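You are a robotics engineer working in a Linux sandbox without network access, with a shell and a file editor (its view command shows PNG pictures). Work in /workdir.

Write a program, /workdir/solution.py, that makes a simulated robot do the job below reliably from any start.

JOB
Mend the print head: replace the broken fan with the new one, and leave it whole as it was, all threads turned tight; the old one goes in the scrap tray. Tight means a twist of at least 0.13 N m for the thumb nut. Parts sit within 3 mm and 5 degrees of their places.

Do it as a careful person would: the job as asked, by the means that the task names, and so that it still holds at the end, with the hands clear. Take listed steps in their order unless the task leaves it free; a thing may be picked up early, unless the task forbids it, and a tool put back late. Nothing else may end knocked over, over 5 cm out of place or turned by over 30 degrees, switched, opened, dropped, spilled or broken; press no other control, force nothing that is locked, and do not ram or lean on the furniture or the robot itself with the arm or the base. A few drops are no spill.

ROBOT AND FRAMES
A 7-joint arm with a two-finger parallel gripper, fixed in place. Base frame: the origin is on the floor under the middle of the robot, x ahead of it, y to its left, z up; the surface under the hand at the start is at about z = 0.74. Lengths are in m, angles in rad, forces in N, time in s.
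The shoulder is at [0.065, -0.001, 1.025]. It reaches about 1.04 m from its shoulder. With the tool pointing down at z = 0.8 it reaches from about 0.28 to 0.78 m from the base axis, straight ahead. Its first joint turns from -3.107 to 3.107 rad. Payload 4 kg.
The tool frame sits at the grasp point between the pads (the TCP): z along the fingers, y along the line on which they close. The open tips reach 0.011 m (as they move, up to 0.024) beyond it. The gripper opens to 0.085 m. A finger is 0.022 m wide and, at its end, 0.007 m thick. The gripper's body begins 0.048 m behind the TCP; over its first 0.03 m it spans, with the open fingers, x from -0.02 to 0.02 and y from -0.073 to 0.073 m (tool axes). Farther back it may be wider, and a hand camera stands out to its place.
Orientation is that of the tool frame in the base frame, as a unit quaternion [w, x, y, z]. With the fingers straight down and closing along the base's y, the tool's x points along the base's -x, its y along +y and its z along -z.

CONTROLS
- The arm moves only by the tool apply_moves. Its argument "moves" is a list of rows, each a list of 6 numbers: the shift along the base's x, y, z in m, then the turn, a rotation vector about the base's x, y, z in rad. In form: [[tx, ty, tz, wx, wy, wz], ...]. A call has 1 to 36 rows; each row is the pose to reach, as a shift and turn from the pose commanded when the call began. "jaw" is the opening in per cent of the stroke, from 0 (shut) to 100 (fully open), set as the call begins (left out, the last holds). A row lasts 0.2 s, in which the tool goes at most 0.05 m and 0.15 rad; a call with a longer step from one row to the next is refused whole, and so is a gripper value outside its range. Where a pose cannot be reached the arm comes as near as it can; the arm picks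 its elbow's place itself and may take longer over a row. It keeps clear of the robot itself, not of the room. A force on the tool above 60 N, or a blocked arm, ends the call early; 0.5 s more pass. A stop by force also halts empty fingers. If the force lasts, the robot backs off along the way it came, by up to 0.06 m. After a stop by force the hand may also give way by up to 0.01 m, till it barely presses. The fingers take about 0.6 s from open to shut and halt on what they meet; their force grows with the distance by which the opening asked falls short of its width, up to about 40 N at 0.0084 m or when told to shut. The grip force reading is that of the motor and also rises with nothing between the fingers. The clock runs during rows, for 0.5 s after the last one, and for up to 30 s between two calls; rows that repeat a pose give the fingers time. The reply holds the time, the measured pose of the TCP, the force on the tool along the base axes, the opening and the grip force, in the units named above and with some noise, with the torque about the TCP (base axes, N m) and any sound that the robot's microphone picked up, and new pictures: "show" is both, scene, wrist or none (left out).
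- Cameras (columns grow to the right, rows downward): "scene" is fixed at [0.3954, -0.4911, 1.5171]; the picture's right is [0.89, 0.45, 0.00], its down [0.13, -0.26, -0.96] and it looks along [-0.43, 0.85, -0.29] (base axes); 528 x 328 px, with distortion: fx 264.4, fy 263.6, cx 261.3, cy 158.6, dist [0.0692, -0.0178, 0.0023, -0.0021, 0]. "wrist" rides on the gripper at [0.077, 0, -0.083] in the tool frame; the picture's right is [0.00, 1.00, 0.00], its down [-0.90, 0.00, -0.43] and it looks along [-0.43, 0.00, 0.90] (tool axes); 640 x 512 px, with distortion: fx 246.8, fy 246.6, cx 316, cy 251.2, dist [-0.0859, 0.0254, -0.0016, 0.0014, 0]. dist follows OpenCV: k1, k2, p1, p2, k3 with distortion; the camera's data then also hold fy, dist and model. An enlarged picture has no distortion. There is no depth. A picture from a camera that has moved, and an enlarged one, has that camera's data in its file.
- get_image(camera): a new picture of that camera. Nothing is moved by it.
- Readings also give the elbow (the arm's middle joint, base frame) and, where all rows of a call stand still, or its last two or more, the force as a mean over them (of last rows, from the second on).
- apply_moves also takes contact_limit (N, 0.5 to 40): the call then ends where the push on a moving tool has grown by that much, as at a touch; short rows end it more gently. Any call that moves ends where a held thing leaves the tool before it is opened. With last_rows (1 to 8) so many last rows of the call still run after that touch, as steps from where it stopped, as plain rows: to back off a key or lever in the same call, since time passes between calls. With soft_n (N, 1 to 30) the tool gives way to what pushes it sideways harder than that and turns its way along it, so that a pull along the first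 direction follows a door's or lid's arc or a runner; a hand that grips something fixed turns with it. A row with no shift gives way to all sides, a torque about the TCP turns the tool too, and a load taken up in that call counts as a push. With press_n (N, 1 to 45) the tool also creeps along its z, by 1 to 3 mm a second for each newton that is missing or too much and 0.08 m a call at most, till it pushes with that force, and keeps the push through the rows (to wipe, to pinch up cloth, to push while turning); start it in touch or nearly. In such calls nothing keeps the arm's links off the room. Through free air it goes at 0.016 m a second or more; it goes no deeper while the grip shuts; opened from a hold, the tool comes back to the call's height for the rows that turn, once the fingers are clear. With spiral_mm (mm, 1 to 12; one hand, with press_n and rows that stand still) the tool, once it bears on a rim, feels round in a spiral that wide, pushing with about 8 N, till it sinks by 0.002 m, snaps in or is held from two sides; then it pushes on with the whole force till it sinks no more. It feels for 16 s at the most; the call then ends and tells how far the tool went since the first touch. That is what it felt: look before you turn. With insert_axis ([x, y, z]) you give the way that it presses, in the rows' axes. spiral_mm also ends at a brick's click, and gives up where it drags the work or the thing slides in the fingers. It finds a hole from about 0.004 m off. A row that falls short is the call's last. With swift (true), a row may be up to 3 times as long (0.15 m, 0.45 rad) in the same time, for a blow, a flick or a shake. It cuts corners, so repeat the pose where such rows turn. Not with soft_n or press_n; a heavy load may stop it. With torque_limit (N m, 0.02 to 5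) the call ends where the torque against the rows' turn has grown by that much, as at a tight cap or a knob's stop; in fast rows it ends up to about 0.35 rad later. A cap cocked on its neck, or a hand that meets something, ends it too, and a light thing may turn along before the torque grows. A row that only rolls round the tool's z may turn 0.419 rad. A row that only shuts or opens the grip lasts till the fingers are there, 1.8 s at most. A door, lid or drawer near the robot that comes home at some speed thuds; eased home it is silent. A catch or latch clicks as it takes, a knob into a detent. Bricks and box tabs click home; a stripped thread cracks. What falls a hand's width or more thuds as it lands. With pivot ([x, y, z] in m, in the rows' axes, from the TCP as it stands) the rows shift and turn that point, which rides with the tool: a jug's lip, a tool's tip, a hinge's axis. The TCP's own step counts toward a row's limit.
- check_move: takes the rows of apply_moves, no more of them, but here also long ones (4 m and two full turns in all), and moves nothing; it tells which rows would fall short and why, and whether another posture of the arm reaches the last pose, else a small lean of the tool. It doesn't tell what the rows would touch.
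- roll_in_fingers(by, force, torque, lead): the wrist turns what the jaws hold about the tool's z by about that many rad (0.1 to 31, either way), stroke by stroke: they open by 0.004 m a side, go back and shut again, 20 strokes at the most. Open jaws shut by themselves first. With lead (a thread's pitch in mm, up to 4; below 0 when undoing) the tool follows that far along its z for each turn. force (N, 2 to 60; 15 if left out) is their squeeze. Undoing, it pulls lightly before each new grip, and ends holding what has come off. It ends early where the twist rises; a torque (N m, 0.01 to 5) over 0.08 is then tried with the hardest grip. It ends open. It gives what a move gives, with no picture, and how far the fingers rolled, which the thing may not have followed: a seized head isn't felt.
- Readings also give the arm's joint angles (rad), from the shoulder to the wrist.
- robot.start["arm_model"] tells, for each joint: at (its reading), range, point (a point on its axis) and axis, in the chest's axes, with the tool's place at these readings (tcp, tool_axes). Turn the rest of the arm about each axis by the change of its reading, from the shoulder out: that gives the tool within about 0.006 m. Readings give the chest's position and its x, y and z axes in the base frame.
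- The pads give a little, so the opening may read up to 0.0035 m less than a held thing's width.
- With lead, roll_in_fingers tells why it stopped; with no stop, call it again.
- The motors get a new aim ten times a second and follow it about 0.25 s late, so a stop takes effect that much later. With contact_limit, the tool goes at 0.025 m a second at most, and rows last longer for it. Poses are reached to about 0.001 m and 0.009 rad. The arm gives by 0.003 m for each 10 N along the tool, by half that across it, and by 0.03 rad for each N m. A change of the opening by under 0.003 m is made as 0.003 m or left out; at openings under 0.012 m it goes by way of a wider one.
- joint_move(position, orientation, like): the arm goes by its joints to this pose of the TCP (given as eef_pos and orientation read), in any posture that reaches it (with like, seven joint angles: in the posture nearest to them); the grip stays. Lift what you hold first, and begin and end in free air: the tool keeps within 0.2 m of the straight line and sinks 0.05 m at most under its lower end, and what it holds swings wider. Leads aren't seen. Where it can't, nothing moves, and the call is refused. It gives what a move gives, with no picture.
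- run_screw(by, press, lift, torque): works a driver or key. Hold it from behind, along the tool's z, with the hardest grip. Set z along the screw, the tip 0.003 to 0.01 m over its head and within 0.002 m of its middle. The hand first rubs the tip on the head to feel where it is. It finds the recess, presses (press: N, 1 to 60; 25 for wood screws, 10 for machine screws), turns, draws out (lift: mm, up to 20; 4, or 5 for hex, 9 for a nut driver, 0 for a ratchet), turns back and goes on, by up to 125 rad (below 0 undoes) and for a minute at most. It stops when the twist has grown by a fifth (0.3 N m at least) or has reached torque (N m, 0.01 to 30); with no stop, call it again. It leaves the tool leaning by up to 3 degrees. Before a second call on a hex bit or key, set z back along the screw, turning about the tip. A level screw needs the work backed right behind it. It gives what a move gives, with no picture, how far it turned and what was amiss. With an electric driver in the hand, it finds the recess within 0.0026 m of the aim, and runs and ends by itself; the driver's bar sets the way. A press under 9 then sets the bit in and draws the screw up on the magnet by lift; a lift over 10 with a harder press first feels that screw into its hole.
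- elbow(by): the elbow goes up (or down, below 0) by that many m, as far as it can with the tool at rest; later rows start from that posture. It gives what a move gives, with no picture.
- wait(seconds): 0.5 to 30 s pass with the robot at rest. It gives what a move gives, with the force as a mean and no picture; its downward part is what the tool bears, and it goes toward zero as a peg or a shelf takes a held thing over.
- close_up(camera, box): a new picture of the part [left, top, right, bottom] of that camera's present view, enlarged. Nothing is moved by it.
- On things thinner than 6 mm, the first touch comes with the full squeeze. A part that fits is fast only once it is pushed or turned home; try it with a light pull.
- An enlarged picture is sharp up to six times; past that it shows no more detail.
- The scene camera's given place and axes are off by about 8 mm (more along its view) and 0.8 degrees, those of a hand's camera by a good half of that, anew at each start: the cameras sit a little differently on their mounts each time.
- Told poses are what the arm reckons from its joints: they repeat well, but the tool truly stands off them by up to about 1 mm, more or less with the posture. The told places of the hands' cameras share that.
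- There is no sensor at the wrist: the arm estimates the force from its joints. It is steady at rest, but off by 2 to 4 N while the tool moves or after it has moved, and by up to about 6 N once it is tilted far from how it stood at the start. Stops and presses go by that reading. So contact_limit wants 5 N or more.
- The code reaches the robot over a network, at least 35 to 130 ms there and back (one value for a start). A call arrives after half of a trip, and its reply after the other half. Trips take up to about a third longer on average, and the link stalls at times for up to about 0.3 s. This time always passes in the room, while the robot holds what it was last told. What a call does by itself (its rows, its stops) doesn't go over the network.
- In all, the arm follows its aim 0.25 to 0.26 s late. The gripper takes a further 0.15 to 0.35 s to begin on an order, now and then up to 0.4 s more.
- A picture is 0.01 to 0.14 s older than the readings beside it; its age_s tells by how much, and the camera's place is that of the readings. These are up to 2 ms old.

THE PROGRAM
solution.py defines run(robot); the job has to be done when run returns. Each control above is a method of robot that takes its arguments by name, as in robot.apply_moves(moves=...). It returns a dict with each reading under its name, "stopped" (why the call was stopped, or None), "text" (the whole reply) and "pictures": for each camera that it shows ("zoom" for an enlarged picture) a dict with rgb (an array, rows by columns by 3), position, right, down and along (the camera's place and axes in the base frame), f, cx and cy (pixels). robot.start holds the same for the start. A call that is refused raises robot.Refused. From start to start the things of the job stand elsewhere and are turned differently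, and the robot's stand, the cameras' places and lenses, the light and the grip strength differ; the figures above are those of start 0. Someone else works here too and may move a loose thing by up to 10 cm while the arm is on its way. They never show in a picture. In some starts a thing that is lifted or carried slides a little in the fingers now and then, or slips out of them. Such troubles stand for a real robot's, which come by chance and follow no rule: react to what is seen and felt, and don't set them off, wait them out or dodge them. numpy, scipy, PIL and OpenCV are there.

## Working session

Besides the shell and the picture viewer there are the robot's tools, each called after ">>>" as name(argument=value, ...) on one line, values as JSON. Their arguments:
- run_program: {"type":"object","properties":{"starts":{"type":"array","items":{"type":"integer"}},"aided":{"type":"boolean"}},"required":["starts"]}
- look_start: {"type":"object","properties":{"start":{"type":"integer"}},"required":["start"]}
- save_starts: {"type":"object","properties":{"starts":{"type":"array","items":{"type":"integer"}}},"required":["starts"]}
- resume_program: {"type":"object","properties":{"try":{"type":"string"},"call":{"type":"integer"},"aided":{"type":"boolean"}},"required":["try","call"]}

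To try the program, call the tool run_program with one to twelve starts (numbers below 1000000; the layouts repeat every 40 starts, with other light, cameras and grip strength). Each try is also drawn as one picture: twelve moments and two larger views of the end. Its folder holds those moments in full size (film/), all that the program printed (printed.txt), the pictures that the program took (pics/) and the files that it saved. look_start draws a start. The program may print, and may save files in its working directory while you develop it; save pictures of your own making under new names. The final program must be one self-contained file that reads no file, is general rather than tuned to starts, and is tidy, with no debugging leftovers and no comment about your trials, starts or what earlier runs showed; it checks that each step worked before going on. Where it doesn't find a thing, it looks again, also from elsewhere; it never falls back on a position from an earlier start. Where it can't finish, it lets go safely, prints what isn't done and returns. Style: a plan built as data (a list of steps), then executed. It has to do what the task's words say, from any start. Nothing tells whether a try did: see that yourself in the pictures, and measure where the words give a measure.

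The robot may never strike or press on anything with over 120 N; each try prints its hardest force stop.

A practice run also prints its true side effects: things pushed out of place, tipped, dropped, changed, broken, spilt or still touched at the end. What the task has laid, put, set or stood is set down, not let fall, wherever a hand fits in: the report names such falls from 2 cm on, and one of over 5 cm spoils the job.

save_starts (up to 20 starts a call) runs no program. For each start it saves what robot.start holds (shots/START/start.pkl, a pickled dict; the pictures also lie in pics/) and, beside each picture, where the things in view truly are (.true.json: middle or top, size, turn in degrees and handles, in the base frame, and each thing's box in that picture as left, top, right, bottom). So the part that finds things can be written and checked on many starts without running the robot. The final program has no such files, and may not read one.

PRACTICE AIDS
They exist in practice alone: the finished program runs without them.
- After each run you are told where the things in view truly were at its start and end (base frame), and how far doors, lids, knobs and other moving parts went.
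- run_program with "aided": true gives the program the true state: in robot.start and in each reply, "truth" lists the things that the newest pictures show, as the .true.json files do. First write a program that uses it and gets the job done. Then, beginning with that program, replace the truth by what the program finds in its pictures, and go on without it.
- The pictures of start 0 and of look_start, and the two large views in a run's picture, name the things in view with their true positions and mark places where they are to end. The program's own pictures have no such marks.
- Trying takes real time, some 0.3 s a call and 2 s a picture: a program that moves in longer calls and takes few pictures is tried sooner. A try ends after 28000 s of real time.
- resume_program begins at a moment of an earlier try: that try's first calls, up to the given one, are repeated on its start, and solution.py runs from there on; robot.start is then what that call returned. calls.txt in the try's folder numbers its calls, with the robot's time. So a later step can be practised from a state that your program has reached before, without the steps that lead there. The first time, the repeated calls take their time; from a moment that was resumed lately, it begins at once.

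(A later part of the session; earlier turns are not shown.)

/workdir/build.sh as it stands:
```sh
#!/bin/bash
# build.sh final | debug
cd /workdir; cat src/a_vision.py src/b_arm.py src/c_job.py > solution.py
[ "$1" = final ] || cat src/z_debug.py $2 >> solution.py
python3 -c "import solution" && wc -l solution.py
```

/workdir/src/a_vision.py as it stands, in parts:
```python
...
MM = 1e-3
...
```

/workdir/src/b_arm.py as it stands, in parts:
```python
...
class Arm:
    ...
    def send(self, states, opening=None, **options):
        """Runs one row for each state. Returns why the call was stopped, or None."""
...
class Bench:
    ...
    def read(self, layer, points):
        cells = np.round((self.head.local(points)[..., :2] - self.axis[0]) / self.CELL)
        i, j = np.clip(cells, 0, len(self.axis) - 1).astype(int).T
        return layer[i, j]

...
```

```bash
cd /workdir && cat src/c_job.py
```

```text
# ----------------------------------------------------------------- the job

STUD_TOP = 70.7 * MM
THREAD_START = 68 * MM
THREAD_PITCH = 0.8 * MM
NUT_OPENING = 27 * MM
TWISTS = (0.25, 0.25, 0.25, 0.2, 0.17)
CAMERA_OFFSET = 0.077
SURE = 0.6

# Doubts of a fit: shifts along and turns about x, y and z.
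LYING = np.array([5 * MM, 5 * MM, 0.3 * MM, 0.003, 0.003, 0.1])
LOOSE = np.array([5 * MM, 5 * MM, 3 * MM, 0.1, 0.1, 0.1])
SEATED = np.array([0.5 * MM, 0.5 * MM, 3 * MM, 0.03, 0.03, 0.03])
THREADED = np.array([0.1 * MM, 0.1 * MM, 3 * MM, 0.01, 0.01, 0.01])
HELD = np.array([2 * MM, 1 * MM, 3 * MM, 0.01, 0.05, 0.02])

# Low things to keep the fingers off: the head's board and plate, the tray's walls.
BOARD_BOXES = np.array([[-75, 75, -75, 90, 0, 18], [-40, 40, -35, 80, 0, 24]]) * MM
TRAY_BOXES = np.array([[-65, 65, -55, -48, 0, 28], [-65, 65, 48, 55, 0, 28],
                       [-65, -58, -55, 55, 0, 28], [58, 65, -55, 55, 0, 28]]) * MM
CAMERA_BOX = np.array([-0.1, -0.04, -0.025, 0.025, 0.062, 0.11])


class Part:
    """A loose thing: how it is gripped, where it belongs, and where it was last seen.

    size: half its width, and its height. width: the opening when it is held.
    tips: the fingertips' height over its underside. turn: the hand's yaw to it on the head.
    """

    def __init__(self, name, shape, size, width=0.0, tips=0.0, turn=0.0, seat=(0, 0, 0)):
        self.name, self.shape = name, shape
        self.width, self.tips, self.turn = width * MM, tips * MM, turn
        self.seat = Pose.of(*np.array(seat) * MM)
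        half, height = size
        self.boxes = np.array([[-half, half, -half, half, 0, height]]) * MM
        self.pose = None
        self.missing = True


def distance_to(boxes, points):
    """Distance from each point to the nearest of the boxes."""
    beyond = np.maximum(boxes[:, None, 0::2] - points, points - boxes[:, None, 1::2])
    return np.linalg.norm(np.maximum(beyond, 0), axis=2).min(0, initial=1.0)


def box_points(boxes):
    return np.vstack([grid(*(np.linspace(box[k], box[k + 1], 4) for k in (0, 2, 4)))
                      for box in boxes])


class Job:
    def __init__(self, robot):
        self.robot = robot
        self.arm = Arm(robot)
        self.eye = Eye(robot, self.arm)
        self.head = self.bench = None
        self.held = self.grip = None
        self.jaw_middle = 0.0
        self.parts = {part.name: part for part in (
            Part("front nut", NUT, (10, 13), 19.4, 2.0, QUARTER, (-20, -20, 63)),
            Part("rear nut", NUT, (10, 13), 19.4, 2.0, QUARTER, (20, 20, 63)),
            Part("guard", GUARD, (25.5, 16), 14.5, 5.3, QUARTER / 2, (0, 0, 59)),
            Part("broken fan", OLD_FAN, (25, 15), 50, 2.0, QUARTER, (0, 0, 44)),
            Part("new fan", NEW_FAN, (25, 15), 50, 2.0, QUARTER, (0, 0, 44)),
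            Part("scrap tray", TRAY, (65, 28)))}
        self.tray = self.parts["scrap tray"]
        self.tray.boxes = TRAY_BOXES

    # ---- where things are

    def seat(self, part):
        return self.head * part.seat

    def on_studs(self, part):
        return not part.missing and apart(part.pose.p, self.seat(part).p) < 3 * MM

    def others(self, part):
        return [other for other in self.parts.values()
                if other not in (part, self.held) and not other.missing]

    def in_tray(self, point, margin=0.0):
        return (not self.tray.missing
                and (abs(self.tray.pose.local(point)[:2]) < np.array([0.058, 0.048]) - margin).all())

    def support(self, point):
        """Height of the surface under a point."""
        if self.in_tray(point):
            return self.head.p[2] + 4 * MM
        x, y, _ = self.head.local(point)
        tops = [top for x0, x1, y0, y1, _, top in (*BOARD_BOXES, *HEAD_BOXES[1:3])
                if x0 < x < x1 and y0 < y < y1]
        return self.head.p[2] + max(tops, default=0.0)

    def work_yaw(self, turn, period=np.pi):
        """The easiest yaw of the hand that stands at that turn to the head."""
        return nearest(self.head.yaw + turn, self.arm.easy_yaw(self.head.p), period)

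    # ---- getting about

    def travel(self, goal, **options):
        """Goes to a pose by a way that clears the head and whatever lies on the bench."""
        start, end = self.arm.aim, self.arm.state(goal)
        way = np.linspace(start, end, 2 + int(apart(start[:3], end[:3]) / 0.024))
        if self.head is not None:
            hang, lowest = (0.036, 0.04) if self.held else (0.026, 0.06)
            from_head = apart(way[:, :3], self.head([0, 0.012, 0]))
            skyline = np.clip(0.086 - (from_head - 0.105), lowest, 0.086)
            way[:, 2] = np.maximum(way[:, 2], self.head.p[2] + skyline + hang)
        self.arm.fly([*way, end], step=0.035 if self.held else 0.045, **options)
        self.check_hold()

    def vantage(self, point, height, yaw=None, ahead=0.04, pitch=0.0):
        """A pose of the hand from which the camera has a point in plain view."""
        yaw = self.arm.easy_yaw(point) if yaw is None else yaw
        pose = Pose.of(*point, yaw, pitch) * Pose.of(ahead, 0, height)
        return self.arm.leaned(pose, point)

    def load(self):
        """The held part as something that blocks the camera's sight."""
        if not self.held:
            return []
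        return [(self.arm.hand * self.grip, self.held.boxes + np.tile([-5 * MM, 5 * MM], 3))]

    def check_hold(self):
        if self.held and abs(self.arm.width - self.held.width) > 4 * MM:
            raise Trouble(f"the {self.held.name} slipped out of the fingers")

    # ---- looking

    def sight_head(self, guess, slack):
        """The head's pose in an enlarged picture, with that picture."""
        view = self.eye.zoom(guess(HEAD.centre), HEAD.radius, [(guess, HEAD_BOXES)])
        axis = spread(slack, search_step(HEAD) / 2)
        turns = [guess.turned(UP * angle, guess.p) for angle in spread(3 * slack, 0.03)]
        _, pose = seek(view, HEAD, turns, grid(axis, axis))
        pose, share = fit(view, HEAD, pose, np.array([5 * MM] * 3 + [0.01, 0.01, 0.03]))
        return (pose if share > SURE else None), view

    def candidates(self, view, shape, places):
        """Rough poses of a shape at places of a picture, the most likely first."""
        axis = spread(max(0.3 * shape.radius, 6 * MM), search_step(shape))
        centred = Pose.of(*-shape.centre)
        found = [seek(view, shape, [Pose.of(*place, yaw) * centred for yaw in headings(shape)],
                      grid(axis, axis)) for place in places]
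        return [pose for score, pose in sorted(found, key=lambda f: -f[0]) if score > 0.1]

    def measure(self, part, guess, slack, doubt):
        """A part's pose near a guess from an enlarged picture, or None if it isn't there."""
        shape = part.shape
        centre = guess(shape.centre)
        view = self.eye.zoom(centre, 1.3 * shape.radius + slack + 8 * MM, self.load())
        angles = np.array(headings(shape))
        if shape.symmetry:
            angles = angles - angles[len(angles) // 2]
        axis = spread(slack, search_step(shape) / 2)
        _, pose = seek(view, shape, [guess.turned(UP * a, centre) for a in angles], grid(axis, axis))
        pose, share = fit(view, shape, pose, doubt)
        return pose if share > SURE else None

    def measure_on_studs(self, part):
        """The pose of a part that is on the studs, at whatever height, or None if it isn't."""
        shape = part.shape
        guess = Pose.of(*self.seat(part).p[:2], part.pose.p[2], part.pose.yaw)
        view = self.eye.zoom(guess(shape.centre), 1.3 * shape.radius + 12 * MM)
        _, pose = seek(view, shape, [guess], grid([0], [0], spread(6 * MM, MM)))
        pose, share = fit(view, shape, pose, SEATED if shape.symmetry else THREADED)
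        return pose if share > SURE else None

    def could_lie(self, part, point):
        """Whether a point is on the bench and not taken by another part."""
        ring = point + 1.8 * part.shape.radius * np.array(
            [[np.cos(a), np.sin(a), 0] for a in np.arange(16) * np.pi / 8])
        on_bench = (self.bench.read(self.bench.inland, point) > 0
                    or self.bench.read(self.bench.bare, ring).mean() > 0.4)
        return on_bench and all(
            apart(point, other.pose.p) > 0.7 * max(other.shape.radius, part.shape.radius)
            for other in self.others(part) if self.tray not in (other, part))

    def spot(self, part, view):
        """Looks for a part in a wide picture taken from where the hand is."""
        shape, eye = part.shape, view.camera.p
        places = []
        for blob in blobs(view, shape, self.head.p[2] + shape.centre[2], 25):
            for level in (0, 4, 18, 24, 44, 48):
                place = blob + (eye - blob) * level * MM / (eye[2] - blob[2])
                floor = self.head.p[2] if part is self.tray else self.support(place)
                if abs(floor - self.head.p[2] - level * MM) < MM and self.could_lie(part, place):
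                    places.append(place)
        for guess in self.candidates(view, shape, places[:10])[:3]:
            pose = self.measure(part, guess, 6 * MM, LYING)
            if pose:
                part.pose, part.missing = pose, False
                return True
        return False

    def lookouts(self, part):
        """Poses from which to look for a part, starting over the place where it was last."""
        if part.pose is not None:
            yield self.vantage(np.r_[part.pose.p[:2], self.head.p[2]], 0.22)
        for turn in (0, 1.2, -1.2):
            for middle in self.bench.halves():
                yield self.vantage(middle, 0.3, self.arm.easy_yaw(middle) + turn)
            yield self.vantage(self.head.p, 0.18, self.arm.easy_yaw(self.head.p) + turn)

    def find(self, part):
        part.missing = True
        for pose in self.lookouts(part):
            self.travel(pose)
            if self.spot(part, self.eye.wide(self.load())):
                return
        raise Failure(f"the {part.name} is not to be found")

    def measure_grip(self):
        """Measures how the held part sits in the fingers."""
        shape, hand = self.held.shape, self.arm.hand
        guess = hand * self.grip
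        view = self.eye.zoom(guess(shape.centre) - UP * 3 * MM, 1.3 * shape.radius + 12 * MM)
        swings = spread(0.3, 0.06) if shape.symmetry else [0.0]
        poses = [guess.turned(hand.R[:, 1] * a, hand([0, 0, -0.018])) for a in swings]
        shifts = grid(spread(6 * MM, 1.5 * MM), [0], np.arange(-12, 4, 1.5) * MM) @ hand.R.T
        pose, share = fit(view, shape, seek(view, shape, poses, shifts)[1], HELD, hand.R)
        if share < SURE:
            return False
        self.grip = hand.inverse() * pose
        self.jaw_middle = float(np.clip(self.grip.p[1], -1.5 * MM, 1.5 * MM))
        return True

    # ---- taking and leaving

    def grasp(self, part, pose, turn, pitch=0.0):
        """The hand's pose for holding a part that stands at a pose."""
        pad = part.tips + 5 * MM
        length = tip_depth(part.width) - (5 * MM - 0.011 * abs(np.sin(pitch))) / np.cos(pitch)
        return pose * Pose.of(0, 0, pad, turn, pitch) * Pose.of(0, -self.jaw_middle, length)

    def opening(self, part):
        if self.on_studs(part) and part.shape is NUT:
            return NUT_OPENING
        return part.width + (10 * MM if self.on_studs(part) else 14 * MM)

    def clearance(self, hand, part, floor):
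        """How near the open hand comes to anything that rises above a floor."""
        boxes = np.vstack([hand_boxes(self.opening(part)), CAMERA_BOX])
        points = hand(box_points(boxes))
        things = [(self.head, np.vstack([BOARD_BOXES, HEAD_BOXES[:3]]))]
        things += [(other.pose, other.boxes) for other in self.others(part)]
        gaps = [distance_to(boxes[pose.p[2] + boxes[:, 5] > floor + 2 * MM], pose.local(points))
                for pose, boxes in things]
        leaning_wall = self.bench.read(self.bench.inland, points) + 0.4 * (points[:, 2] - floor)
        return min(np.min(gaps), leaning_wall.min())

    def best_grasp(self, part):
        if self.on_studs(part):
            return self.grasp(part, part.pose, nearest(
                part.turn, self.work_yaw(part.turn) - part.pose.yaw, QUARTER))
        choices = []
        for turn in part.turn + np.arange(0, 2 * np.pi, QUARTER if part.shape.symmetry else 0.3):
            for pitch in np.arange(0, 0.7, 0.04):
                hand = self.grasp(part, part.pose, turn, pitch)
                if self.arm.reaches(hand) and self.arm.twist(hand) < 2.4:
                    detour = abs(nearest(hand.yaw - self.work_yaw(part.turn), 0))
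                    room = min(self.clearance(hand, part, part.pose.p[2]), 0.015)
                    choices.append((room - 0.002 * detour - 0.02 * pitch, hand))
                    break
        if not choices:
            raise Failure(f"the {part.name} is out of reach")
        return max(choices, key=lambda choice: choice[0])[1]

    def approach(self, part):
        """Brings the open hand over a part and measures it from there."""
        for _ in range(4):
            if part.missing:
                self.find(part)
            before = part.pose
            self.travel(self.best_grasp(part).raised(0.048), opening=self.opening(part))
            pose = (self.measure_on_studs(part) if self.on_studs(part)
                    else self.measure(part, before, 9 * MM, LYING))
            part.missing = pose is None
            if pose:
                part.pose = pose
                if apart(pose.p, before.p) < 6 * MM:
                    return
        raise Trouble(f"the {part.name} is not where it was seen")

    def straddle(self, part, hand):
        """Lowers the open fingers round a part."""
        self.arm.settle(hand.raised(0.02))
        if self.arm.feel(-UP * 0.02, 8, step=0.005) and self.arm.hand.p[2] > hand.p[2] + 2 * MM:
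            raise Trouble(f"the fingers met something on the way to the {part.name}")

    def hold(self, part):
        """Notes that the shut fingers have the part."""
        self.held, self.grip = part, self.arm.hand.inverse() * part.pose
        self.check_hold()

    def take(self, part):
        """Gets a part into the hand, from the head or from wherever it lies."""
        if self.held is part:
            return
        self.approach(part)
        if part.shape is NUT and self.on_studs(part):
            self.unscrew(part)
            return
        height = 0.01 + (self.head.p[2] + STUD_TOP - part.pose.p[2] if self.on_studs(part) else 0)
        self.straddle(part, self.best_grasp(part))
        self.arm.jaw(0)
        self.hold(part)
        if self.arm.feel(UP * height, 20):
            self.release(part.pose)
            raise Trouble(f"the {part.name} is stuck")
        self.check_hold()

    def release(self, pose):
        """Opens the fingers and lifts them off the held part, which stays at the pose."""
        part, self.held = self.held, None
< truncated lines 320-326 >
        if not self.arm.feel(-UP * (start + 4 * MM), 6, step=0.003):
            self.arm.feel(-UP * 5 * MM, 6, step=0.002)
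        self.check_hold()
        return self.arm.hand.p[2] - hand.p[2]

    def resting(self, point, yaw):
        """The held part's pose at a point for that yaw of the hand, leaned if reach needs it."""
        pose = Pose.of(*point, yaw + self.grip.yaw)
        return self.arm.leaned(pose * self.grip.inverse(), pose.p) * self.grip

    def set_down(self, pose):
        self.travel((pose * self.grip.inverse()).raised(0.02))
        if self.lower_to(pose, 0.02) > 0.013:
            raise Trouble(f"something is in the way of the {self.held.name}")
        self.release(Pose.of(*pose.p, pose.yaw))

    def free_spot(self, part):
        """The bare place nearest to the head with room for a part and for the fingers."""
        bench = self.bench
        points = bench.points[bench.bare.ravel()]
        room = bench.room[bench.bare]
        for other in self.others(part):
            room = np.minimum(room, apart(points, other.pose.p) - 1.2 * other.shape.radius)
        lack = np.maximum(part.shape.radius + 0.032 - room, 0)
        exposure = np.maximum(0.09 - bench.inland[bench.bare], 0)
        stretch = np.maximum(apart(points, self.arm.shoulder) - self.arm.span + 0.03, 0)
        return points[np.argmin(apart(points, self.head.p) + 20 * (lack + stretch) + 3 * exposure)]

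    def park(self):
        """Sets the held part down on a bare place of the mat."""
        part = self.held
        for _ in range(3):
            pose = self.resting(self.free_spot(part), self.work_yaw(part.turn))
            self.travel((pose * self.grip.inverse()).raised(0.055))
            view = self.eye.wide(self.load())
            axis = spread(part.shape.radius + 0.01, 3 * MM)
            patch = grid(axis, axis)
            patch = pose.p + patch[apart(patch, 0) < axis[-1]]
            blocked = view.sees(patch) & ~self.bench.shows_mat(view, patch)
            if blocked.mean() < 0.06:
                break
            self.map_bench()
        self.measure_grip()
        self.set_down(self.resting(pose.p, self.work_yaw(part.turn)))

    # ---- the thread

    def around(self, nut, yaw, lift):
        """The hand's state with the fingers round a nut that is so far up its stud."""
        pose = Pose.of(*self.seat(nut).raised(lift).p, yaw)
        return self.arm.state(self.grasp(nut, pose, 0))

    def stroke(self, nut, yaws, lifts, opening, pull=0.0, **options):
        """Sets the jaws, then turns the hand about a stud from one yaw and lift to another."""
        states = [self.around(nut, yaw, lift)
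                  for yaw, lift in zip(np.linspace(*yaws, 5), np.linspace(*lifts, 5))]
        tug = [states[-1] + [0, 0, pull, 0, 0, 0]] if pull else []
        return self.arm.send([self.arm.aim, *states[1:], *tug], opening, **options)

    def stroke_yaws(self):
        """The ends of the quarter turn in which the fingers clear the guard's knob."""
        middle = self.work_yaw(QUARTER / 2)
        return middle - QUARTER / 2, middle + QUARTER / 2

    def unscrew(self, nut):
        """Turns a nut off its stud, with a light pull after each stroke, and lifts it."""
        low, high = self.stroke_yaws()
        lift = max(0.0, self.seat(nut).local(nut.pose.p)[2])
        self.straddle(nut, Pose.of(*self.around(nut, low, lift)))
        for _ in range(45):
            before = self.arm.hand.p[2]
            raised = min(lift + THREAD_PITCH / 4, 5.4 * MM)
            stopped = self.stroke(nut, (low, high), (lift, raised), 0, pull=2 * MM)
            if stopped:
                raise Trouble(stopped)
            lift = raised
            nut.pose = self.seat(nut).raised(lift)
            if self.arm.hand.p[2] - before > 1.3 * MM and not self.arm.feel(UP * 0.012, 12):
                self.held = nut
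                self.grip = self.grasp(nut, Pose.of(), 0).inverse()
                self.check_hold()
                return
            self.stroke(nut, (high, low), (lift, lift), NUT_OPENING)
        raise Trouble(f"the {nut.name} does not come off")

    def nut_lift(self, nut):
        """Looks how far a nut on its stud stands above the guard."""
        pose = self.measure_on_studs(nut)
        if pose is None:
            nut.missing = True
            raise Trouble(f"the {nut.name} is not on its stud")
        nut.pose = pose
        return self.seat(nut).local(pose.p)[2]

    def run_down(self, nut, lift):
        """Turns a nut that stands between the open fingers down to the guard."""
        low, high = self.stroke_yaws()
        for _ in range(7):
            for _ in range(9):
                lowered = max(lift - THREAD_PITCH / 4, 0)
                stopped = self.stroke(nut, (high, low), (lift, lowered), 0, torque_limit=0.2)
                lift = lowered
                self.stroke(nut, (self.arm.aim[3], high), (lift, lift), NUT_OPENING)
                if stopped:
                    break
            lift = self.nut_lift(nut)
            if stopped and lift < MM:
                self.arm.rise(0.03)
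                return
        raise Trouble(f"the {nut.name} does not run down")

    # ---- the steps of the plan

    def find_head(self):
        hand = self.arm.hand
        self.arm.rise(max(BENCH_HEIGHT + 0.36 - hand.p[2], 0))
        self.arm.raise_elbow()
        bearing = self.arm.easy_yaw(hand.p) + np.pi
        for turn in (0, 0.7, -0.7, 1.4, -1.4):
            direction = np.array([np.cos(bearing + turn), np.sin(bearing + turn), 0])
            below = np.r_[self.arm.shoulder[:2], BENCH_HEIGHT] + 0.52 * direction
            self.travel(self.vantage(below, 0.4))
            view = self.eye.wide()
            places = blobs(view, HEAD, BENCH_HEIGHT + HEAD.centre[2], 6)
            for guess in self.candidates(view, HEAD, places)[:2]:
                self.head, _ = self.sight_head(guess, 0.012)
                if self.head:
                    self.travel(self.vantage(self.head.p, 0.36))
                    self.bench = Bench(self.head, [view, self.eye.wide()])
                    return
        raise Failure("the print head is not to be found")

    def calibrate(self):
        """Looks at the head from all round, which tells its pose and the camera's mount."""
        sightings = []
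        for turn, height, ahead, pitch in ((0, 0.18, 0.03, 0), (1.5, 0.13, 0.03, 0),
                                           (0.8, 0.12, 0.05, 0), (0, 0.13, 0.02, 0.3),
                                           (-0.8, 0.12, 0.05, 0), (-1.5, 0.14, 0.04, -0.2)):
            yaw = self.work_yaw(0, QUARTER) + turn
            self.travel(self.vantage(self.head.p, height, yaw, ahead, pitch), opening=0.085)
            pose, view = self.sight_head(self.head, 0.014 if len(sightings) < 2 else 0.007)
            if pose:
                sightings.append((view.told, view.camera.inverse() * pose))
                self.head, error = self.eye.calibrate(sightings, pose)
        if len(sightings) < 5 or error > 1.2 * MM:
            raise Trouble("the views of the head do not agree")
        for name in ("front nut", "rear nut", "guard", "broken fan"):
            part = self.parts[name]
            part.pose, part.missing = self.seat(part), False

    def map_bench(self, wanted=()):
        views = []
        for middle in self.bench.halves():
            self.travel(self.vantage(middle, 0.3))
            views.append(self.eye.wide(self.load()))
            for part in wanted:
                if part.missing:
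                    self.spot(part, views[-1])
        self.bench = Bench(self.head, views)

    def survey(self, *names):
        wanted = [self.parts[name] for name in names]
        self.map_bench(wanted)
        for part in wanted:
            if part.missing:
                self.find(part)

    def put_aside(self, name):
        part = self.parts[name]
        if part.missing and self.held is not part:
            self.find(part)
        if self.held is part or self.bench.read(self.bench.room, part.pose.p) < part.shape.radius:
            self.take(part)
            self.park()
            self.approach(part)

    def scrap(self, name):
        fan, tray = self.parts[name], self.tray
        if fan.missing and self.held is not fan:
            self.find(fan)
        if self.held is fan or not self.in_tray(fan.pose.p, 0.02):
            self.take(fan)
            for _ in range(4):
                if tray.missing:
                    self.find(tray)
                yaw = nearest(tray.pose.yaw + QUARTER, self.arm.easy_yaw(tray.pose.p), np.pi)
                point = tray.pose([0, 0, 4 * MM])
                self.travel((self.resting(point, yaw) * self.grip.inverse()).raised(0.075))
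                pose = self.measure(tray, tray.pose, 0.018, LYING)
                tray.missing = pose is None
                if pose:
                    break
            else:
                raise Trouble("the scrap tray is not where it was seen")
            tray.pose = pose
            yaw = nearest(tray.pose.yaw + QUARTER, yaw, np.pi)
            self.set_down(self.resting(tray.pose([0, 0, 4 * MM]), yaw))
        self.approach(fan)
        if not self.in_tray(fan.pose.p, 0.02):
            raise Trouble("the broken fan is not in the scrap tray")

    def put_on_studs(self, part, height, yaw):
        """Lowers the held part over the studs until it rests at a height above the bench."""
        seat = self.seat(part)
        drop = STUD_TOP + 6 * MM - height
        misses = [(0, 0), (0, 0), (1, 0), (-1, 0), (0, 1), (0, -1)]
        for attempt, (ahead, aside) in enumerate(misses):
            pose = Pose.of(*seat.p[:2], self.head.p[2] + height, yaw + self.grip.yaw)
            if part.shape.symmetry:
                pose = Pose.of(*pose.p, nearest(seat.yaw, pose.yaw, QUARTER))
            if attempt == 0:
                self.travel((pose * self.grip.inverse()).raised(drop + 0.008))
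            if not self.measure_grip():
                break
            pose = pose.shifted(Pose.of(yaw=yaw)([ahead, aside, 0]) * 1.1 * MM)
            self.arm.settle((pose * self.grip.inverse()).raised(drop))
            if self.lower_to(pose, drop) < 1.5 * MM:
                return Pose(np.r_[seat.p[:2], pose.p[2]], pose.R)
            self.arm.feel(UP * ((pose * self.grip.inverse()).p[2] + drop - self.arm.hand.p[2]), 20)
        self.park()
        raise Trouble(f"the {part.name} does not go on the studs")

    def mount(self, name):
        part = self.parts[name]
        if self.held is part or not self.on_studs(part):
            self.take(part)
            self.release(self.put_on_studs(part, part.seat.p[2], self.work_yaw(part.turn)))
        self.approach(part)
        if np.linalg.norm(part.pose.p - self.seat(part).p) > 1.5 * MM or part.pose.tilt > 0.04:
            self.take(part)
            raise Trouble(f"the {part.name} does not sit flat on the head")

    def screw_on(self, name):
        nut = self.parts[name]
        low, high = self.stroke_yaws()
        if self.held is nut or not self.on_studs(nut):
            self.take(nut)
            pose = self.put_on_studs(nut, THREAD_START, high)
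            self.release(pose)
        self.approach(nut)
        lift = self.seat(nut).local(nut.pose.p)[2]
        self.straddle(nut, Pose.of(*self.around(nut, high, lift)))
        self.run_down(nut, lift)

    def tighten(self, name):
        nut = self.parts[name]
        hand = Pose.of(*self.around(nut, self.stroke_yaws()[1], 0))
        for twist in TWISTS:
            self.travel(hand.raised(0.03), opening=NUT_OPENING)
            self.straddle(nut, hand)
            self.arm.adopt(self.robot.roll_in_fingers(by=1.3, force=40, torque=twist,
                                                      lead=THREAD_PITCH / MM))
            tight = "torque asked for" in self.arm.reading["text"]
            self.arm.rise(0.03)
            if tight:
                return
        raise Trouble(f"the {nut.name} does not get tight")

    def inspect(self):
        self.travel(self.vantage(self.head.p, 0.13, self.work_yaw(-QUARTER / 2), 0), opening=0.085)
        for name in ("front nut", "rear nut"):
            if abs(self.nut_lift(self.parts[name])) > 1.5 * MM:
                raise Failure(f"the {name} stands off the guard")

    def withdraw(self):
        self.travel(self.vantage(self.head.p, 0.22, ahead=0.08))

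    def recover(self):
        """After trouble: notes a lost part, and lifts the hand clear."""
        if self.held and abs(self.arm.width - self.held.width) > 4 * MM:
            self.held.pose, self.held.missing = self.arm.hand * self.grip, True
            self.held = None
        if not self.held and self.arm.reading["finger_force"] > 5:
            self.arm.jaw(self.arm.width + 8 * MM)
        self.arm.follow([self.arm.aim + [0, 0, 0.02, 0, 0, 0]], 0.01)

    def give_up(self):
        """Sets down what the hand holds and lifts the hand clear."""
        self.recover()
        if self.held:
            self.park()
        if self.head:
            self.withdraw()


Step = namedtuple("Step", "what action arguments")

PLAN = [
    Step("find the print head", Job.find_head, ()),
    Step("measure the print head", Job.calibrate, ()),
    Step("find the scrap tray and the new fan", Job.survey, ("scrap tray", "new fan")),
    Step("take off the front thumb nut", Job.put_aside, ("front nut",)),
    Step("take off the rear thumb nut", Job.put_aside, ("rear nut",)),
    Step("take off the fan guard", Job.put_aside, ("guard",)),
    Step("put the broken fan in the scrap tray", Job.scrap, ("broken fan",)),
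    Step("put the new fan on the studs", Job.mount, ("new fan",)),
    Step("put the fan guard back", Job.mount, ("guard",)),
    Step("screw on the front thumb nut", Job.screw_on, ("front nut",)),
    Step("screw on the rear thumb nut", Job.screw_on, ("rear nut",)),
    Step("tighten the front thumb nut", Job.tighten, ("front nut",)),
    Step("tighten the rear thumb nut", Job.tighten, ("rear nut",)),
    Step("check the print head", Job.inspect, ()),
    Step("take the hand away", Job.withdraw, ()),
]
ATTEMPTS = 6


def perform(job, step):
    for _ in range(ATTEMPTS):
        try:
            return step.action(job, *step.arguments)
        except (Trouble, job.robot.Refused) as trouble:
            print(f"{step.what}: {trouble}")
            job.recover()
    raise Failure("every attempt failed")


def run(robot):
    job = Job(robot)
    for index, step in enumerate(PLAN):
        try:
            perform(job, step)
        except (Failure, robot.Refused) as failure:
            print(f"Stopped: {failure}.")
            print("Not done: " + "; ".join(left.what for left in PLAN[index:]) + ".")
            try:
                job.give_up()
            except (Trouble, Failure, robot.Refused) as trouble:
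                print(f"The hand could not be cleared: {trouble}.")
            return
    print("The print head is mended.")
```

```bash
cd /workdir && cat src/z_debug.py; cat dev/common.py; cat dev/truth.py; ls runs dev
```

```text
# ================= development logging (not part of the final program) =================
import pickle as _pk, traceback as _tb
np.set_printoptions(precision=1, suppress=True, linewidth=200)
_S = dict(n=0, calls=0, job=None, t=0.0, pic=None)
class _Proxy:
    def __init__(s, r): s._r = r; s.start = r.start; s.Refused = r.Refused
    def __getattr__(s, name):
        f = getattr(s._r, name)
        def call(**kw):
            _S['calls'] += 1
            r = f(**kw)
            if name in ('get_image', 'close_up'):
                _S['pic'] = list(r['pictures'].values())[0]; _S['truth'] = r.get('truth')
            else:
                _S['t'] = r['time']
                o = {k: (round(v, 3) if isinstance(v, float) else v) for k, v in kw.items() if k != 'moves'}
                m = kw.get('moves', [[0]*6]); tail = ' | '.join(r['text'].split('chest axes')[-1].split('\n')[1:])
                j = _S['job']; p = np.array(r['eef_pos']); p = j.head.local(p) if j and j.head else p
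                print(f"  #{_S['calls']} {r['time']:.0f}s {name[:5]} n={len(m)} d={np.array(m[-1][:3])*1e3} {o} -> {p*1e3} w={r['grip_width']*1e3:.1f} F={r['ft_force']} Tz={r['ft_torque'][2]} j3={r['joint angles'][2]:.1f} j7={r['joint angles'][6]:.1f} {(r['stopped'] or '')[:60]} {tail[:150] if 'stopped in row' not in tail or 'heard' in tail else ''}")
            return r
        return call
def _rel(p):
    j = _S['job']; q = j.head.inverse() * p if j and j.head else p
    return f"{q.p*1e3} yaw={np.degrees(q.yaw):.1f} tilt={np.degrees(q.tilt):.1f}"
_view0 = Eye.view
def _view(self, picture, blockers):
    v = _view0(self, picture, blockers); _S['n'] += 1; j = _S['job']
    d = dict(picture=picture, mount=self.mount, blockers=[(b[0].p, b[0].R, b[1]) for b in v.blockers], truth=_S.get('truth'), call=_S['calls'],
             reading={k: x for k, x in self.arm.reading.items() if k not in ('pictures', 'truth')}, head=(j.head.p, j.head.R) if j and j.head else None,
             parts={k: (p.pose.p, p.pose.R, p.missing) for k, p in j.parts.items() if p.pose} if j else {}, held=j.held.name if j and j.held else None)
    _pk.dump(d, open(f"v{_S['n']:03d}.pkl", 'wb')); v.number = _S['n']
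    print(f"  #{_S['calls']} picture v{_S['n']:03d} {'wide' if 'dist' in picture else 'zoom'}")
    return v
Eye.view = _view
_fit0 = fit
def fit(view, shape, start, doubt, axes=np.eye(3)):
    p, q = _fit0(view, shape, start, doubt, axes)
    name = [k for k, v in globals().items() if v is shape and k.isupper()]
    j = _S['job']; extra = ''
    if j.held and j.held.shape is shape: g = j.arm.hand.inverse() * p; extra = f" in hand {g.p*1e3} tilt={np.degrees(g.tilt):.1f} (was {j.grip.p*1e3})"
    print(f"    fit v{view.number:03d} {name} share={q:.2f} {_rel(p)}{extra}")
    return p, q
_cal0 = Eye.calibrate
def _cal(self, s, h):
    r = _cal0(self, s, h); print(f"    mount {self.mount*1e3} head {r[0].p*1e3} yaw {np.degrees(r[0].yaw):.2f} err {r[1]*1e3:.2f}"); return r
Eye.calibrate = _cal
_init0 = Job.__init__
def _init(self, robot): _S['job'] = None; _init0(self, robot); _S['job'] = self
Job.__init__ = _init
_perform0 = perform
def perform(job, step):
    print(f"== {step.what} (t={_S['t']:.0f}, call {_S['calls']})")
    st = {k: v for k, v in job.__dict__.items() if k not in ('robot', 'arm', 'eye', 'bench')}
    return _perform0(job, step)
_run0 = run
def run(robot):
    _S.update(n=0, calls=0, job=None, t=0.0)
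    try: _run0(_Proxy(robot))
    except Exception: print('CRASH', _tb.format_exc())
import sys,pickle,glob,time; sys.path[:0]=['/workdir/src','/workdir/dev']
import numpy as np, cv2
np.set_printoptions(precision=2,suppress=True,linewidth=170)
from truth import truth
def mont(ims,cols,sc=1,out='pics/a.png'):
    ims=list(ims)
    while len(ims)%cols: ims.append(0*ims[0])
    cv2.imwrite(out,cv2.resize(np.vstack([np.hstack(ims[i:i+cols]) for i in range(0,len(ims),cols)]),None,fx=sc,fy=sc,interpolation=cv2.INTER_AREA))
def bgr(v): return np.clip(np.exp(v.image)-12,0,255).astype(np.uint8)[:,:,::-1].copy()
def dots(im,uv,col=(0,0,255),r=16):
    for q in uv: cv2.circle(im,tuple(np.int32(np.clip(q,-1e4,1e4)*16)),r,col,-1,cv2.LINE_AA,4)
    return im
def handof(S,r):
    q=r['orientation']; return S.Pose(r['eef_pos'],S.Rotation.from_quat([*q[1:],q[0]]).as_matrix()@np.diag([-1.,1,-1]))
import json,glob,numpy as np,pickle
def truth(i):
    T={}
    for f in glob.glob(f'shots/{i}/pics/*.true.json'):
        for t in json.load(open(f))['things']:
            k=t['name']
            if k=='thumb nut': T.setdefault(k,[]).append(t)
            elif k not in T or 'centre' in t: T[k]=t
    return T
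dev:
common.py
lib0.py
lib1.py
lib2.py
m0.npy
m1.npy
mont.py
ortho0.py
t1.py
t2.py
t3.py
t4.py
t5.py
t6.py
t7.py
t8.py
truth.py
vis0.py
vis1.py

runs:
002_start1
004_start0
005_start0
006_start0
007_start0
008_start0
009_start0
010_start0
011_start0
012_start0
```

```bash
cd /workdir && sed -n 312,332p src/c_job.py; cat runs/011_start0/printed.txt | cut -c1-230 | head -120
```

```text
        if self.arm.feel(UP * height, 20):
            self.release(part.pose)
            raise Trouble(f"the {part.name} is stuck")
        self.check_hold()

    def release(self, pose):
        """Opens the fingers and lifts them off the held part, which stays at the pose."""
        part, self.held = self.held, None
        part.pose, part.missing = pose, False
        self.arm.jaw(part.width + 8 * MM)
        self.arm.rise(0.045)

    def lower_to(self, pose, start):
        """Lowers the held part to a pose from a height over it. Returns how high it stayed."""
        hand = pose * self.grip.inverse()
        if not self.arm.feel(-UP * (start + 4 * MM), 6, step=0.003):
            self.arm.feel(-UP * 5 * MM, 6, step=0.002)
        self.check_hold()
        return self.arm.hand.p[2] - hand.p[2]

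    def resting(self, point, yaw):
== find the print head (t=0, call 0)
  #1 1s apply n=4 d=[ 0.   0.  37.2] {} -> [ 137.4  438.3 1099.5] w=85.3 F=[0.7, 0.8, 0.6] Tz=-0.07 j3=-0.1 j7=1.7  
  #2 2s elbow n=1 d=[0. 0. 0.] {'by': 0.4} -> [ 137.6  438.2 1099.9] w=85.3 F=[1.0, 1.2, 1.0] Tz=-0.07 j3=-0.1 j7=1.7  
  #3 6s apply n=15 d=[ 5.5 34.2 40.1] {} -> [ 143.3  472.7 1139.8] w=85.3 F=[0.1, 0.5, -0.6] Tz=-0.15 j3=0.2 j7=0.1  
  #4 picture v001 wide
  #5 picture v002 zoom
    fit v002 ['HEAD'] share=0.84 [408.4 349.8 742.5] yaw=-45.1 tilt=0.2
  #6 10s apply n=13 d=[ 237.3 -151.3  -37.4] {} -> [  0.2 -40.4 359.7] w=85.3 F=[0.2, 0.1, -0.6] Tz=0.04 j3=0.5 j7=0.1  
  #7 picture v003 wide
== measure the print head (t=10, call 7)
  #8 12s apply n=6 d=[   6.5    7.3 -179.9] {'jaw': 100.0} -> [ -0.9 -30.2 179.4] w=85.3 F=[1.9, 0.3, -1.1] Tz=0.05 j3=0.4 j7=0.2  
  #9 picture v004 zoom
    fit v004 ['HEAD'] share=0.97 [-1.9  0.8 -0.1] yaw=-0.0 tilt=0.1
    mount [-0.  -0.9  1.9  1.2  1.4  0.7] head [408.2 351.7 740.2] yaw -45.14 err 0.02
  #10 16s apply n=13 d=[ 40.8   0.  -52.1] {'jaw': 100.0} -> [ 30.2  -1.8 130.6] w=85.3 F=[0.8, 0.7, -1.6] Tz=0.03 j3=0.0 j7=1.6  
  #11 picture v005 zoom
    fit v005 ['HEAD'] share=0.96 [ 2.2  4.  -0.2] yaw=0.0 tilt=0.2
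    mount [-1.1 -3.5  0.5  2.5  1.3  0.9] head [409.7 354.7 740.2] yaw -45.15 err 0.08
  #12 18s apply n=7 d=[-17.7 -24.3 -10.2] {'jaw': 100.0} -> [ 36.  -34.7 120.5] w=85.3 F=[0.0, 0.8, 0.1] Tz=0.0 j3=0.2 j7=1.0  
  #13 picture v006 zoom
    fit v006 ['HEAD'] share=0.93 [ 0.2 -0.2  0.1] yaw=-0.0 tilt=0.1
    mount [-1.1 -3.8  0.4  0.8  0.6  2.1] head [409.6 354.7 740.2] yaw -45.23 err 0.19
  #14 20s apply n=9 d=[-41.6   9.4  -1.9] {'jaw': 100.0} -> [ -0.1 -58.3 118.7] w=85.3 F=[1.2, 1.0, -1.5] Tz=-0.13 j3=0.4 j7=0.4  
  #15 picture v007 zoom
    fit v007 ['HEAD'] share=0.97 [-0.  -0.5  0.1] yaw=0.0 tilt=0.2
    mount [-1.3 -4.2  1.4  0.8  1.5  2. ] head [409.5 354.6 739.2] yaw -45.20 err 0.18
  #16 23s apply n=9 d=[-9.  41.5  0.5] {'jaw': 100.0} -> [-35.7 -34.8 119.7] w=85.3 F=[0.5, 0.6, -0.4] Tz=-0.05 j3=0.7 j7=-0.4  
  #17 picture v008 zoom
    fit v008 ['HEAD'] share=0.97 [ 0.2 -0.1 -0.2] yaw=-0.0 tilt=0.2
    mount [-1.5 -4.   1.6  1.6  3.1  1. ] head [409.5 354.5 739.1] yaw -45.12 err 0.19
  #18 25s apply n=7 d=[41.3  6.5 25.2] {'jaw': 100.0} -> [-11.4  -0.5 144.8] w=85.3 F=[0.5, 0.0, 0.0] Tz=-0.01 j3=0.8 j7=-0.9  
  #19 picture v009 zoom
    fit v009 ['HEAD'] share=0.98 [-0.1  0.1 -0.3] yaw=0.0 tilt=0.2
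    mount [-1.5 -4.   1.7  1.6  3.1  0.9] head [409.5 354.5 738.9] yaw -45.11 err 0.26
== find the scrap tray and the new fan (t=25, call 19)
  #20 29s apply n=15 d=[-40.1  12.4 158.4] {} -> [-48.8 -20.3 303.5] w=85.3 F=[0.3, 0.6, 1.5] Tz=-0.12 j3=0.6 j7=0.2  
  #21 picture v010 wide
  #22 picture v011 zoom
    fit v011 ['TRAY'] share=0.94 [-334.3   28.2   -0.9] yaw=139.5 tilt=0.3
  #23 picture v012 zoom
    fit v012 ['NEW_FAN'] share=1.00 [-149.8  -65.4    0.1] yaw=111.4 tilt=0.0
  #24 33s apply n=14 d=[-230.4  207.8    0.5] {} -> [-358.4  -37.4  304.5] w=85.3 F=[0.1, 0.7, -0.5] Tz=-0.01 j3=0.3 j7=0.1  
  #25 picture v013 wide
== take off the front thumb nut (t=33, call 25)
  #26 37s apply n=16 d=[ 251.  -227.7 -167.3] {'jaw': 31.765} -> [-20.1 -20.3 136.6] w=27.3 F=[0.9, 0.7, 0.1] Tz=0.02 j3=0.5 j7=0.3  
  #27 picture v014 zoom
    fit v014 ['NUT'] share=0.98 [-20.  -20.   63.5] yaw=-0.0 tilt=0.2
  #28 41s apply n=14 d=[  0.1   0.  -27.4] {} -> [-20.1 -19.8 109.2] w=27.3 F=[0.9, 0.0, 0.2] Tz=0.16 j3=0.9 j7=-1.0  
  #29 42s apply n=6 d=[  0.   0. -20.] {'contact_limit': 8} -> [-19.9 -20.2  89.2] w=27.3 F=[0.7, 0.2, 1.4] Tz=0.15 j3=0.9 j7=-1.0  
  #30 45s apply n=6 d=[-0.  -0.1  2.3] {'jaw': 0.0} -> [-19.2 -21.   89.6] w=18.9 F=[-1.5, -2.1, -3.0] Tz=0.11 j3=-0.3 j7=-0.2  
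take off the front thumb nut: row 2 steps farther than a row can; nothing moved
  #32 47s apply n=2 d=[0. 0. 0.] {'jaw': 31.647} -> [-19.2 -21.   89.7] w=27.3 F=[0.1, 0.0, 0.6] Tz=0.17 j3=-0.3 j7=-0.2  
  #33 48s apply n=4 d=[ 0.  0. 20.] {} -> [-20.  -19.8 112.2] w=27.3 F=[0.4, 0.7, -0.7] Tz=-0.18 j3=-0.3 j7=-0.2  
  #34 49s apply n=3 d=[-0.  0. 26.] {'jaw': 31.765} -> [-19.8 -19.8 138.2] w=27.3 F=[-0.2, 0.6, -0.6] Tz=-0.14 j3=-0.3 j7=-0.2  
  #35 picture v015 zoom
    fit v015 ['NUT'] share=0.95 [-20. -20.  64.] yaw=-0.1 tilt=0.3
  #36 53s apply n=14 d=[ -0.1   0.  -28. ] {} -> [-20.1 -20.1 109.7] w=27.3 F=[0.6, 0.9, -0.7] Tz=0.07 j3=0.1 j7=-1.5  
  #37 54s apply n=6 d=[  0.   0. -20.] {'contact_limit': 8} -> [-19.6 -20.9  89.7] w=27.3 F=[-0.1, 0.9, 0.1] Tz=0.17 j3=0.1 j7=-1.5  
  #38 57s apply n=6 d=[0.1 0.  2.3] {'jaw': 0.0} -> [-19.2 -20.6  90.2] w=19.9 F=[1.1, 0.4, -5.4] Tz=0.04 j3=-1.0 j7=-0.8  
take off the front thumb nut: row 2 steps farther than a row can; nothing moved
  #40 59s apply n=2 d=[0. 0. 0.] {'jaw': 32.824} -> [-19.2 -20.7  90.2] w=27.5 F=[0.8, 0.7, -0.3] Tz=0.0 j3=-1.0 j7=-0.8  
  #41 60s apply n=4 d=[ 0.  0. 20.] {} -> [-19.9 -20.1 112.3] w=27.5 F=[0.4, 0.8, -1.2] Tz=-0.1 j3=-1.0 j7=-0.7  
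  #42 61s apply n=2 d=[-0.  0. 26.] {'jaw': 31.765} -> [-19.9 -20.4 138.5] w=27.5 F=[1.2, 0.4, -0.3] Tz=-0.12 j3=-1.0 j7=-0.7  
  #43 picture v016 zoom
    fit v016 ['NUT'] share=0.98 [-20.1 -20.   63.8] yaw=0.0 tilt=0.5
  #44 64s apply n=14 d=[  0.1   0.1 -28.5] {} -> [-20.1 -19.7 109.3] w=27.5 F=[0.2, -0.2, -0.4] Tz=0.12 j3=-0.6 j7=-2.0  
  #45 66s apply n=6 d=[  0.   0. -20.] {'contact_limit': 8} -> [-19.6 -19.7  89.8] w=27.5 F=[0.2, 0.4, -0.1] Tz=0.18 j3=-0.6 j7=-2.1  
  #46 69s apply n=6 d=[-0.1 -0.1  2.4] {'jaw': 0.0} -> [-19.2 -21.   90.1] w=19.1 F=[-1.8, -2.0, -4.2] Tz=0.06 j3=-1.3 j7=-0.9  
take off the front thumb nut: row 2 steps farther than a row can; nothing moved
  #48 71s apply n=2 d=[0. 0. 0.] {'jaw': 31.882} -> [-19.2 -20.9  90.2] w=27.3 F=[0.9, 0.6, -0.8] Tz=0.03 j3=-1.3 j7=-0.9  
  #49 72s apply n=4 d=[ 0.  0. 20.] {} -> [-19.9 -20.2 112.4] w=27.3 F=[1.2, 0.7, -0.7] Tz=-0.3 j3=-1.3 j7=-0.9  
  #50 73s apply n=3 d=[-0.  0. 26.] {'jaw': 31.765} -> [-19.9 -19.6 138.3] w=27.3 F=[1.3, 0.1, 0.0] Tz=-0.04 j3=-1.4 j7=-0.9  
  #51 picture v017 zoom
    fit v017 ['NUT'] share=1.00 [-20. -20.  64.] yaw=-0.1 tilt=0.1
  #52 77s apply n=14 d=[ -0.1  -0.1 -28.1] {} -> [-20.  -19.8 109.9] w=27.3 F=[0.4, -0.3, -0.4] Tz=0.15 j3=-1.0 j7=-2.3  
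  #53 79s apply n=6 d=[  0.   0. -20.] {'contact_limit': 8} -> [-20.1 -20.4  90. ] w=27.3 F=[0.9, 0.5, 0.4] Tz=0.21 j3=-1.0 j7=-2.3  
  #54 81s apply n=6 d=[-0.1 -0.1  2.2] {'jaw': 0.0} -> [-19.3 -21.2  90.3] w=19.9 F=[0.2, -1.5, -3.5] Tz=0.02 j3=-1.3 j7=-0.9  
take off the front thumb nut: row 2 steps farther than a row can; nothing moved
  #56 83s apply n=2 d=[0. 0. 0.] {'jaw': 32.824} -> [-19.2 -21.1  90.4] w=27.5 F=[1.3, 1.4, 0.0] Tz=0.05 j3=-1.3 j7=-0.9  
  #57 85s apply n=4 d=[ 0.  0. 20.] {} -> [-20.1 -20.5 111.9] w=27.5 F=[0.6, 0.8, 0.0] Tz=-0.14 j3=-1.3 j7=-0.9  
  #58 86s apply n=2 d=[-0.  0. 26.] {'jaw': 31.765} -> [-20.1 -20.1 138.4] w=27.5 F=[0.8, 0.4, -0.3] Tz=-0.11 j3=-1.4 j7=-0.9  
  #59 picture v018 zoom
    fit v018 ['NUT'] share=0.98 [-20.  -20.   64.2] yaw=-0.1 tilt=0.3
  #60 89s apply n=14 d=[  0.1   0.  -28.1] {} -> [-19.9 -20.3 110.6] w=27.5 F=[0.2, 0.9, 0.2] Tz=0.02 j3=-1.0 j7=-2.3  
  #61 91s apply n=6 d=[  0.   0. -20.] {'contact_limit': 8} -> [-19.7 -20.2  89.7] w=27.5 F=[0.3, 0.7, 0.7] Tz=0.2 j3=-1.0 j7=-2.3  
  #62 94s apply n=6 d=[0.1 0.1 2. ] {'jaw': 0.0} -> [-19.1 -20.7  90.4] w=19.1 F=[-1.0, -2.5, -3.3] Tz=0.1 j3=-1.3 j7=-0.9  
take off the front thumb nut: row 2 steps farther than a row can; nothing moved
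  #64 96s apply n=2 d=[0. 0. 0.] {'jaw': 31.882} -> [-19.1 -20.5  90.5] w=27.3 F=[0.9, 0.5, -0.2] Tz=0.07 j3=-1.3 j7=-0.9  
  #65 97s apply n=4 d=[ 0.  0. 20.] {} -> [-19.6 -20.2 112. ] w=27.3 F=[-0.1, 0.8, -0.2] Tz=-0.14 j3=-1.3 j7=-0.9  
  #66 98s apply n=2 d=[-0.  0. 26.] {'jaw': 31.765} -> [-19.6 -20.  138.2] w=27.3 F=[-0.5, 0.2, -1.0] Tz=-0.09 j3=-1.4 j7=-0.9  
  #67 picture v019 zoom
    fit v019 ['NUT'] share=1.00 [-20. -20.  64.] yaw=-0.1 tilt=0.2
  #68 102s apply n=14 d=[ -0.1   0.1 -28.3] {} -> [-20.1 -19.7 110. ] w=27.3 F=[0.3, 0.7, 0.9] Tz=0.16 j3=-1.1 j7=-2.3  
  #69 103s apply n=6 d=[  0.   0. -20.] {'contact_limit': 8} -> [-19.8 -20.   89.5] w=27.3 F=[1.2, 1.1, 0.2] Tz=0.11 j3=-1.0 j7=-2.3  
  #70 106s apply n=6 d=[-0.1 -0.1  2.2] {'jaw': 0.0} -> [-19.2 -20.8  89.9] w=19.9 F=[0.1, -2.2, -3.2] Tz=0.16 j3=-1.3 j7=-0.9  
take off the front thumb nut: row 2 steps farther than a row can; nothing moved
  #72 108s apply n=2 d=[0. 0. 0.] {'jaw': 32.824} -> [-19.2 -20.7  90. ] w=28.3 F=[1.1, 0.5, 0.2] Tz=0.05 j3=-1.3 j7=-0.9  
  #73 109s apply n=4 d=[ 0.  0. 20.] {} -> [-20.2 -20.2 112.2] w=28.3 F=[0.4, 0.7, -0.5] Tz=-0.21 j3=-1.4 j7=-0.9  
Stopped: every attempt failed.
Not done: take off the front thumb nut; take off the rear thumb nut; take off the fan guard; put the broken fan in the scrap tray; put the new fan on the studs; put the fan guard back; screw on the front thumb nut; screw on the re
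  #74 111s apply n=4 d=[ 0.  0. 20.] {} -> [-20.  -20.2 132. ] w=28.3 F=[0.0, 0.3, -1.4] Tz=-0.08 j3=-1.4 j7=-0.9  
  #75 112s apply n=4 d=[-27.4 -57.5  87.9] {} -> [  1.6 -80.7 220. ] w=28.3 F=[0.3, 0.7, -0.3] Tz=0.0 j3=-1.6 j7=-0.9  
```

```bash
cd /workdir && python3 - <<'E'
import re
p='src/c_job.py'; s=open(p).read()
s=s.replace('''        tug = [states[-1] + [0, 0, pull, 0, 0, 0]] if pull else []
        return self.arm.send([self.arm.aim, *states[1:], *tug], opening, **options)
''','''        if np.linalg.norm((self.arm.aim - states[0])[:3]) < 0.3 * MM:
            del states[0]
        if pull:
            states.append(states[-1] + [0, 0, pull, 0, 0, 0])
        return self.arm.send([self.arm.aim, *states], opening, **options)
''')
open(p,'w').write(s)
E
./build.sh debug
```

```text
1289 solution.py
```

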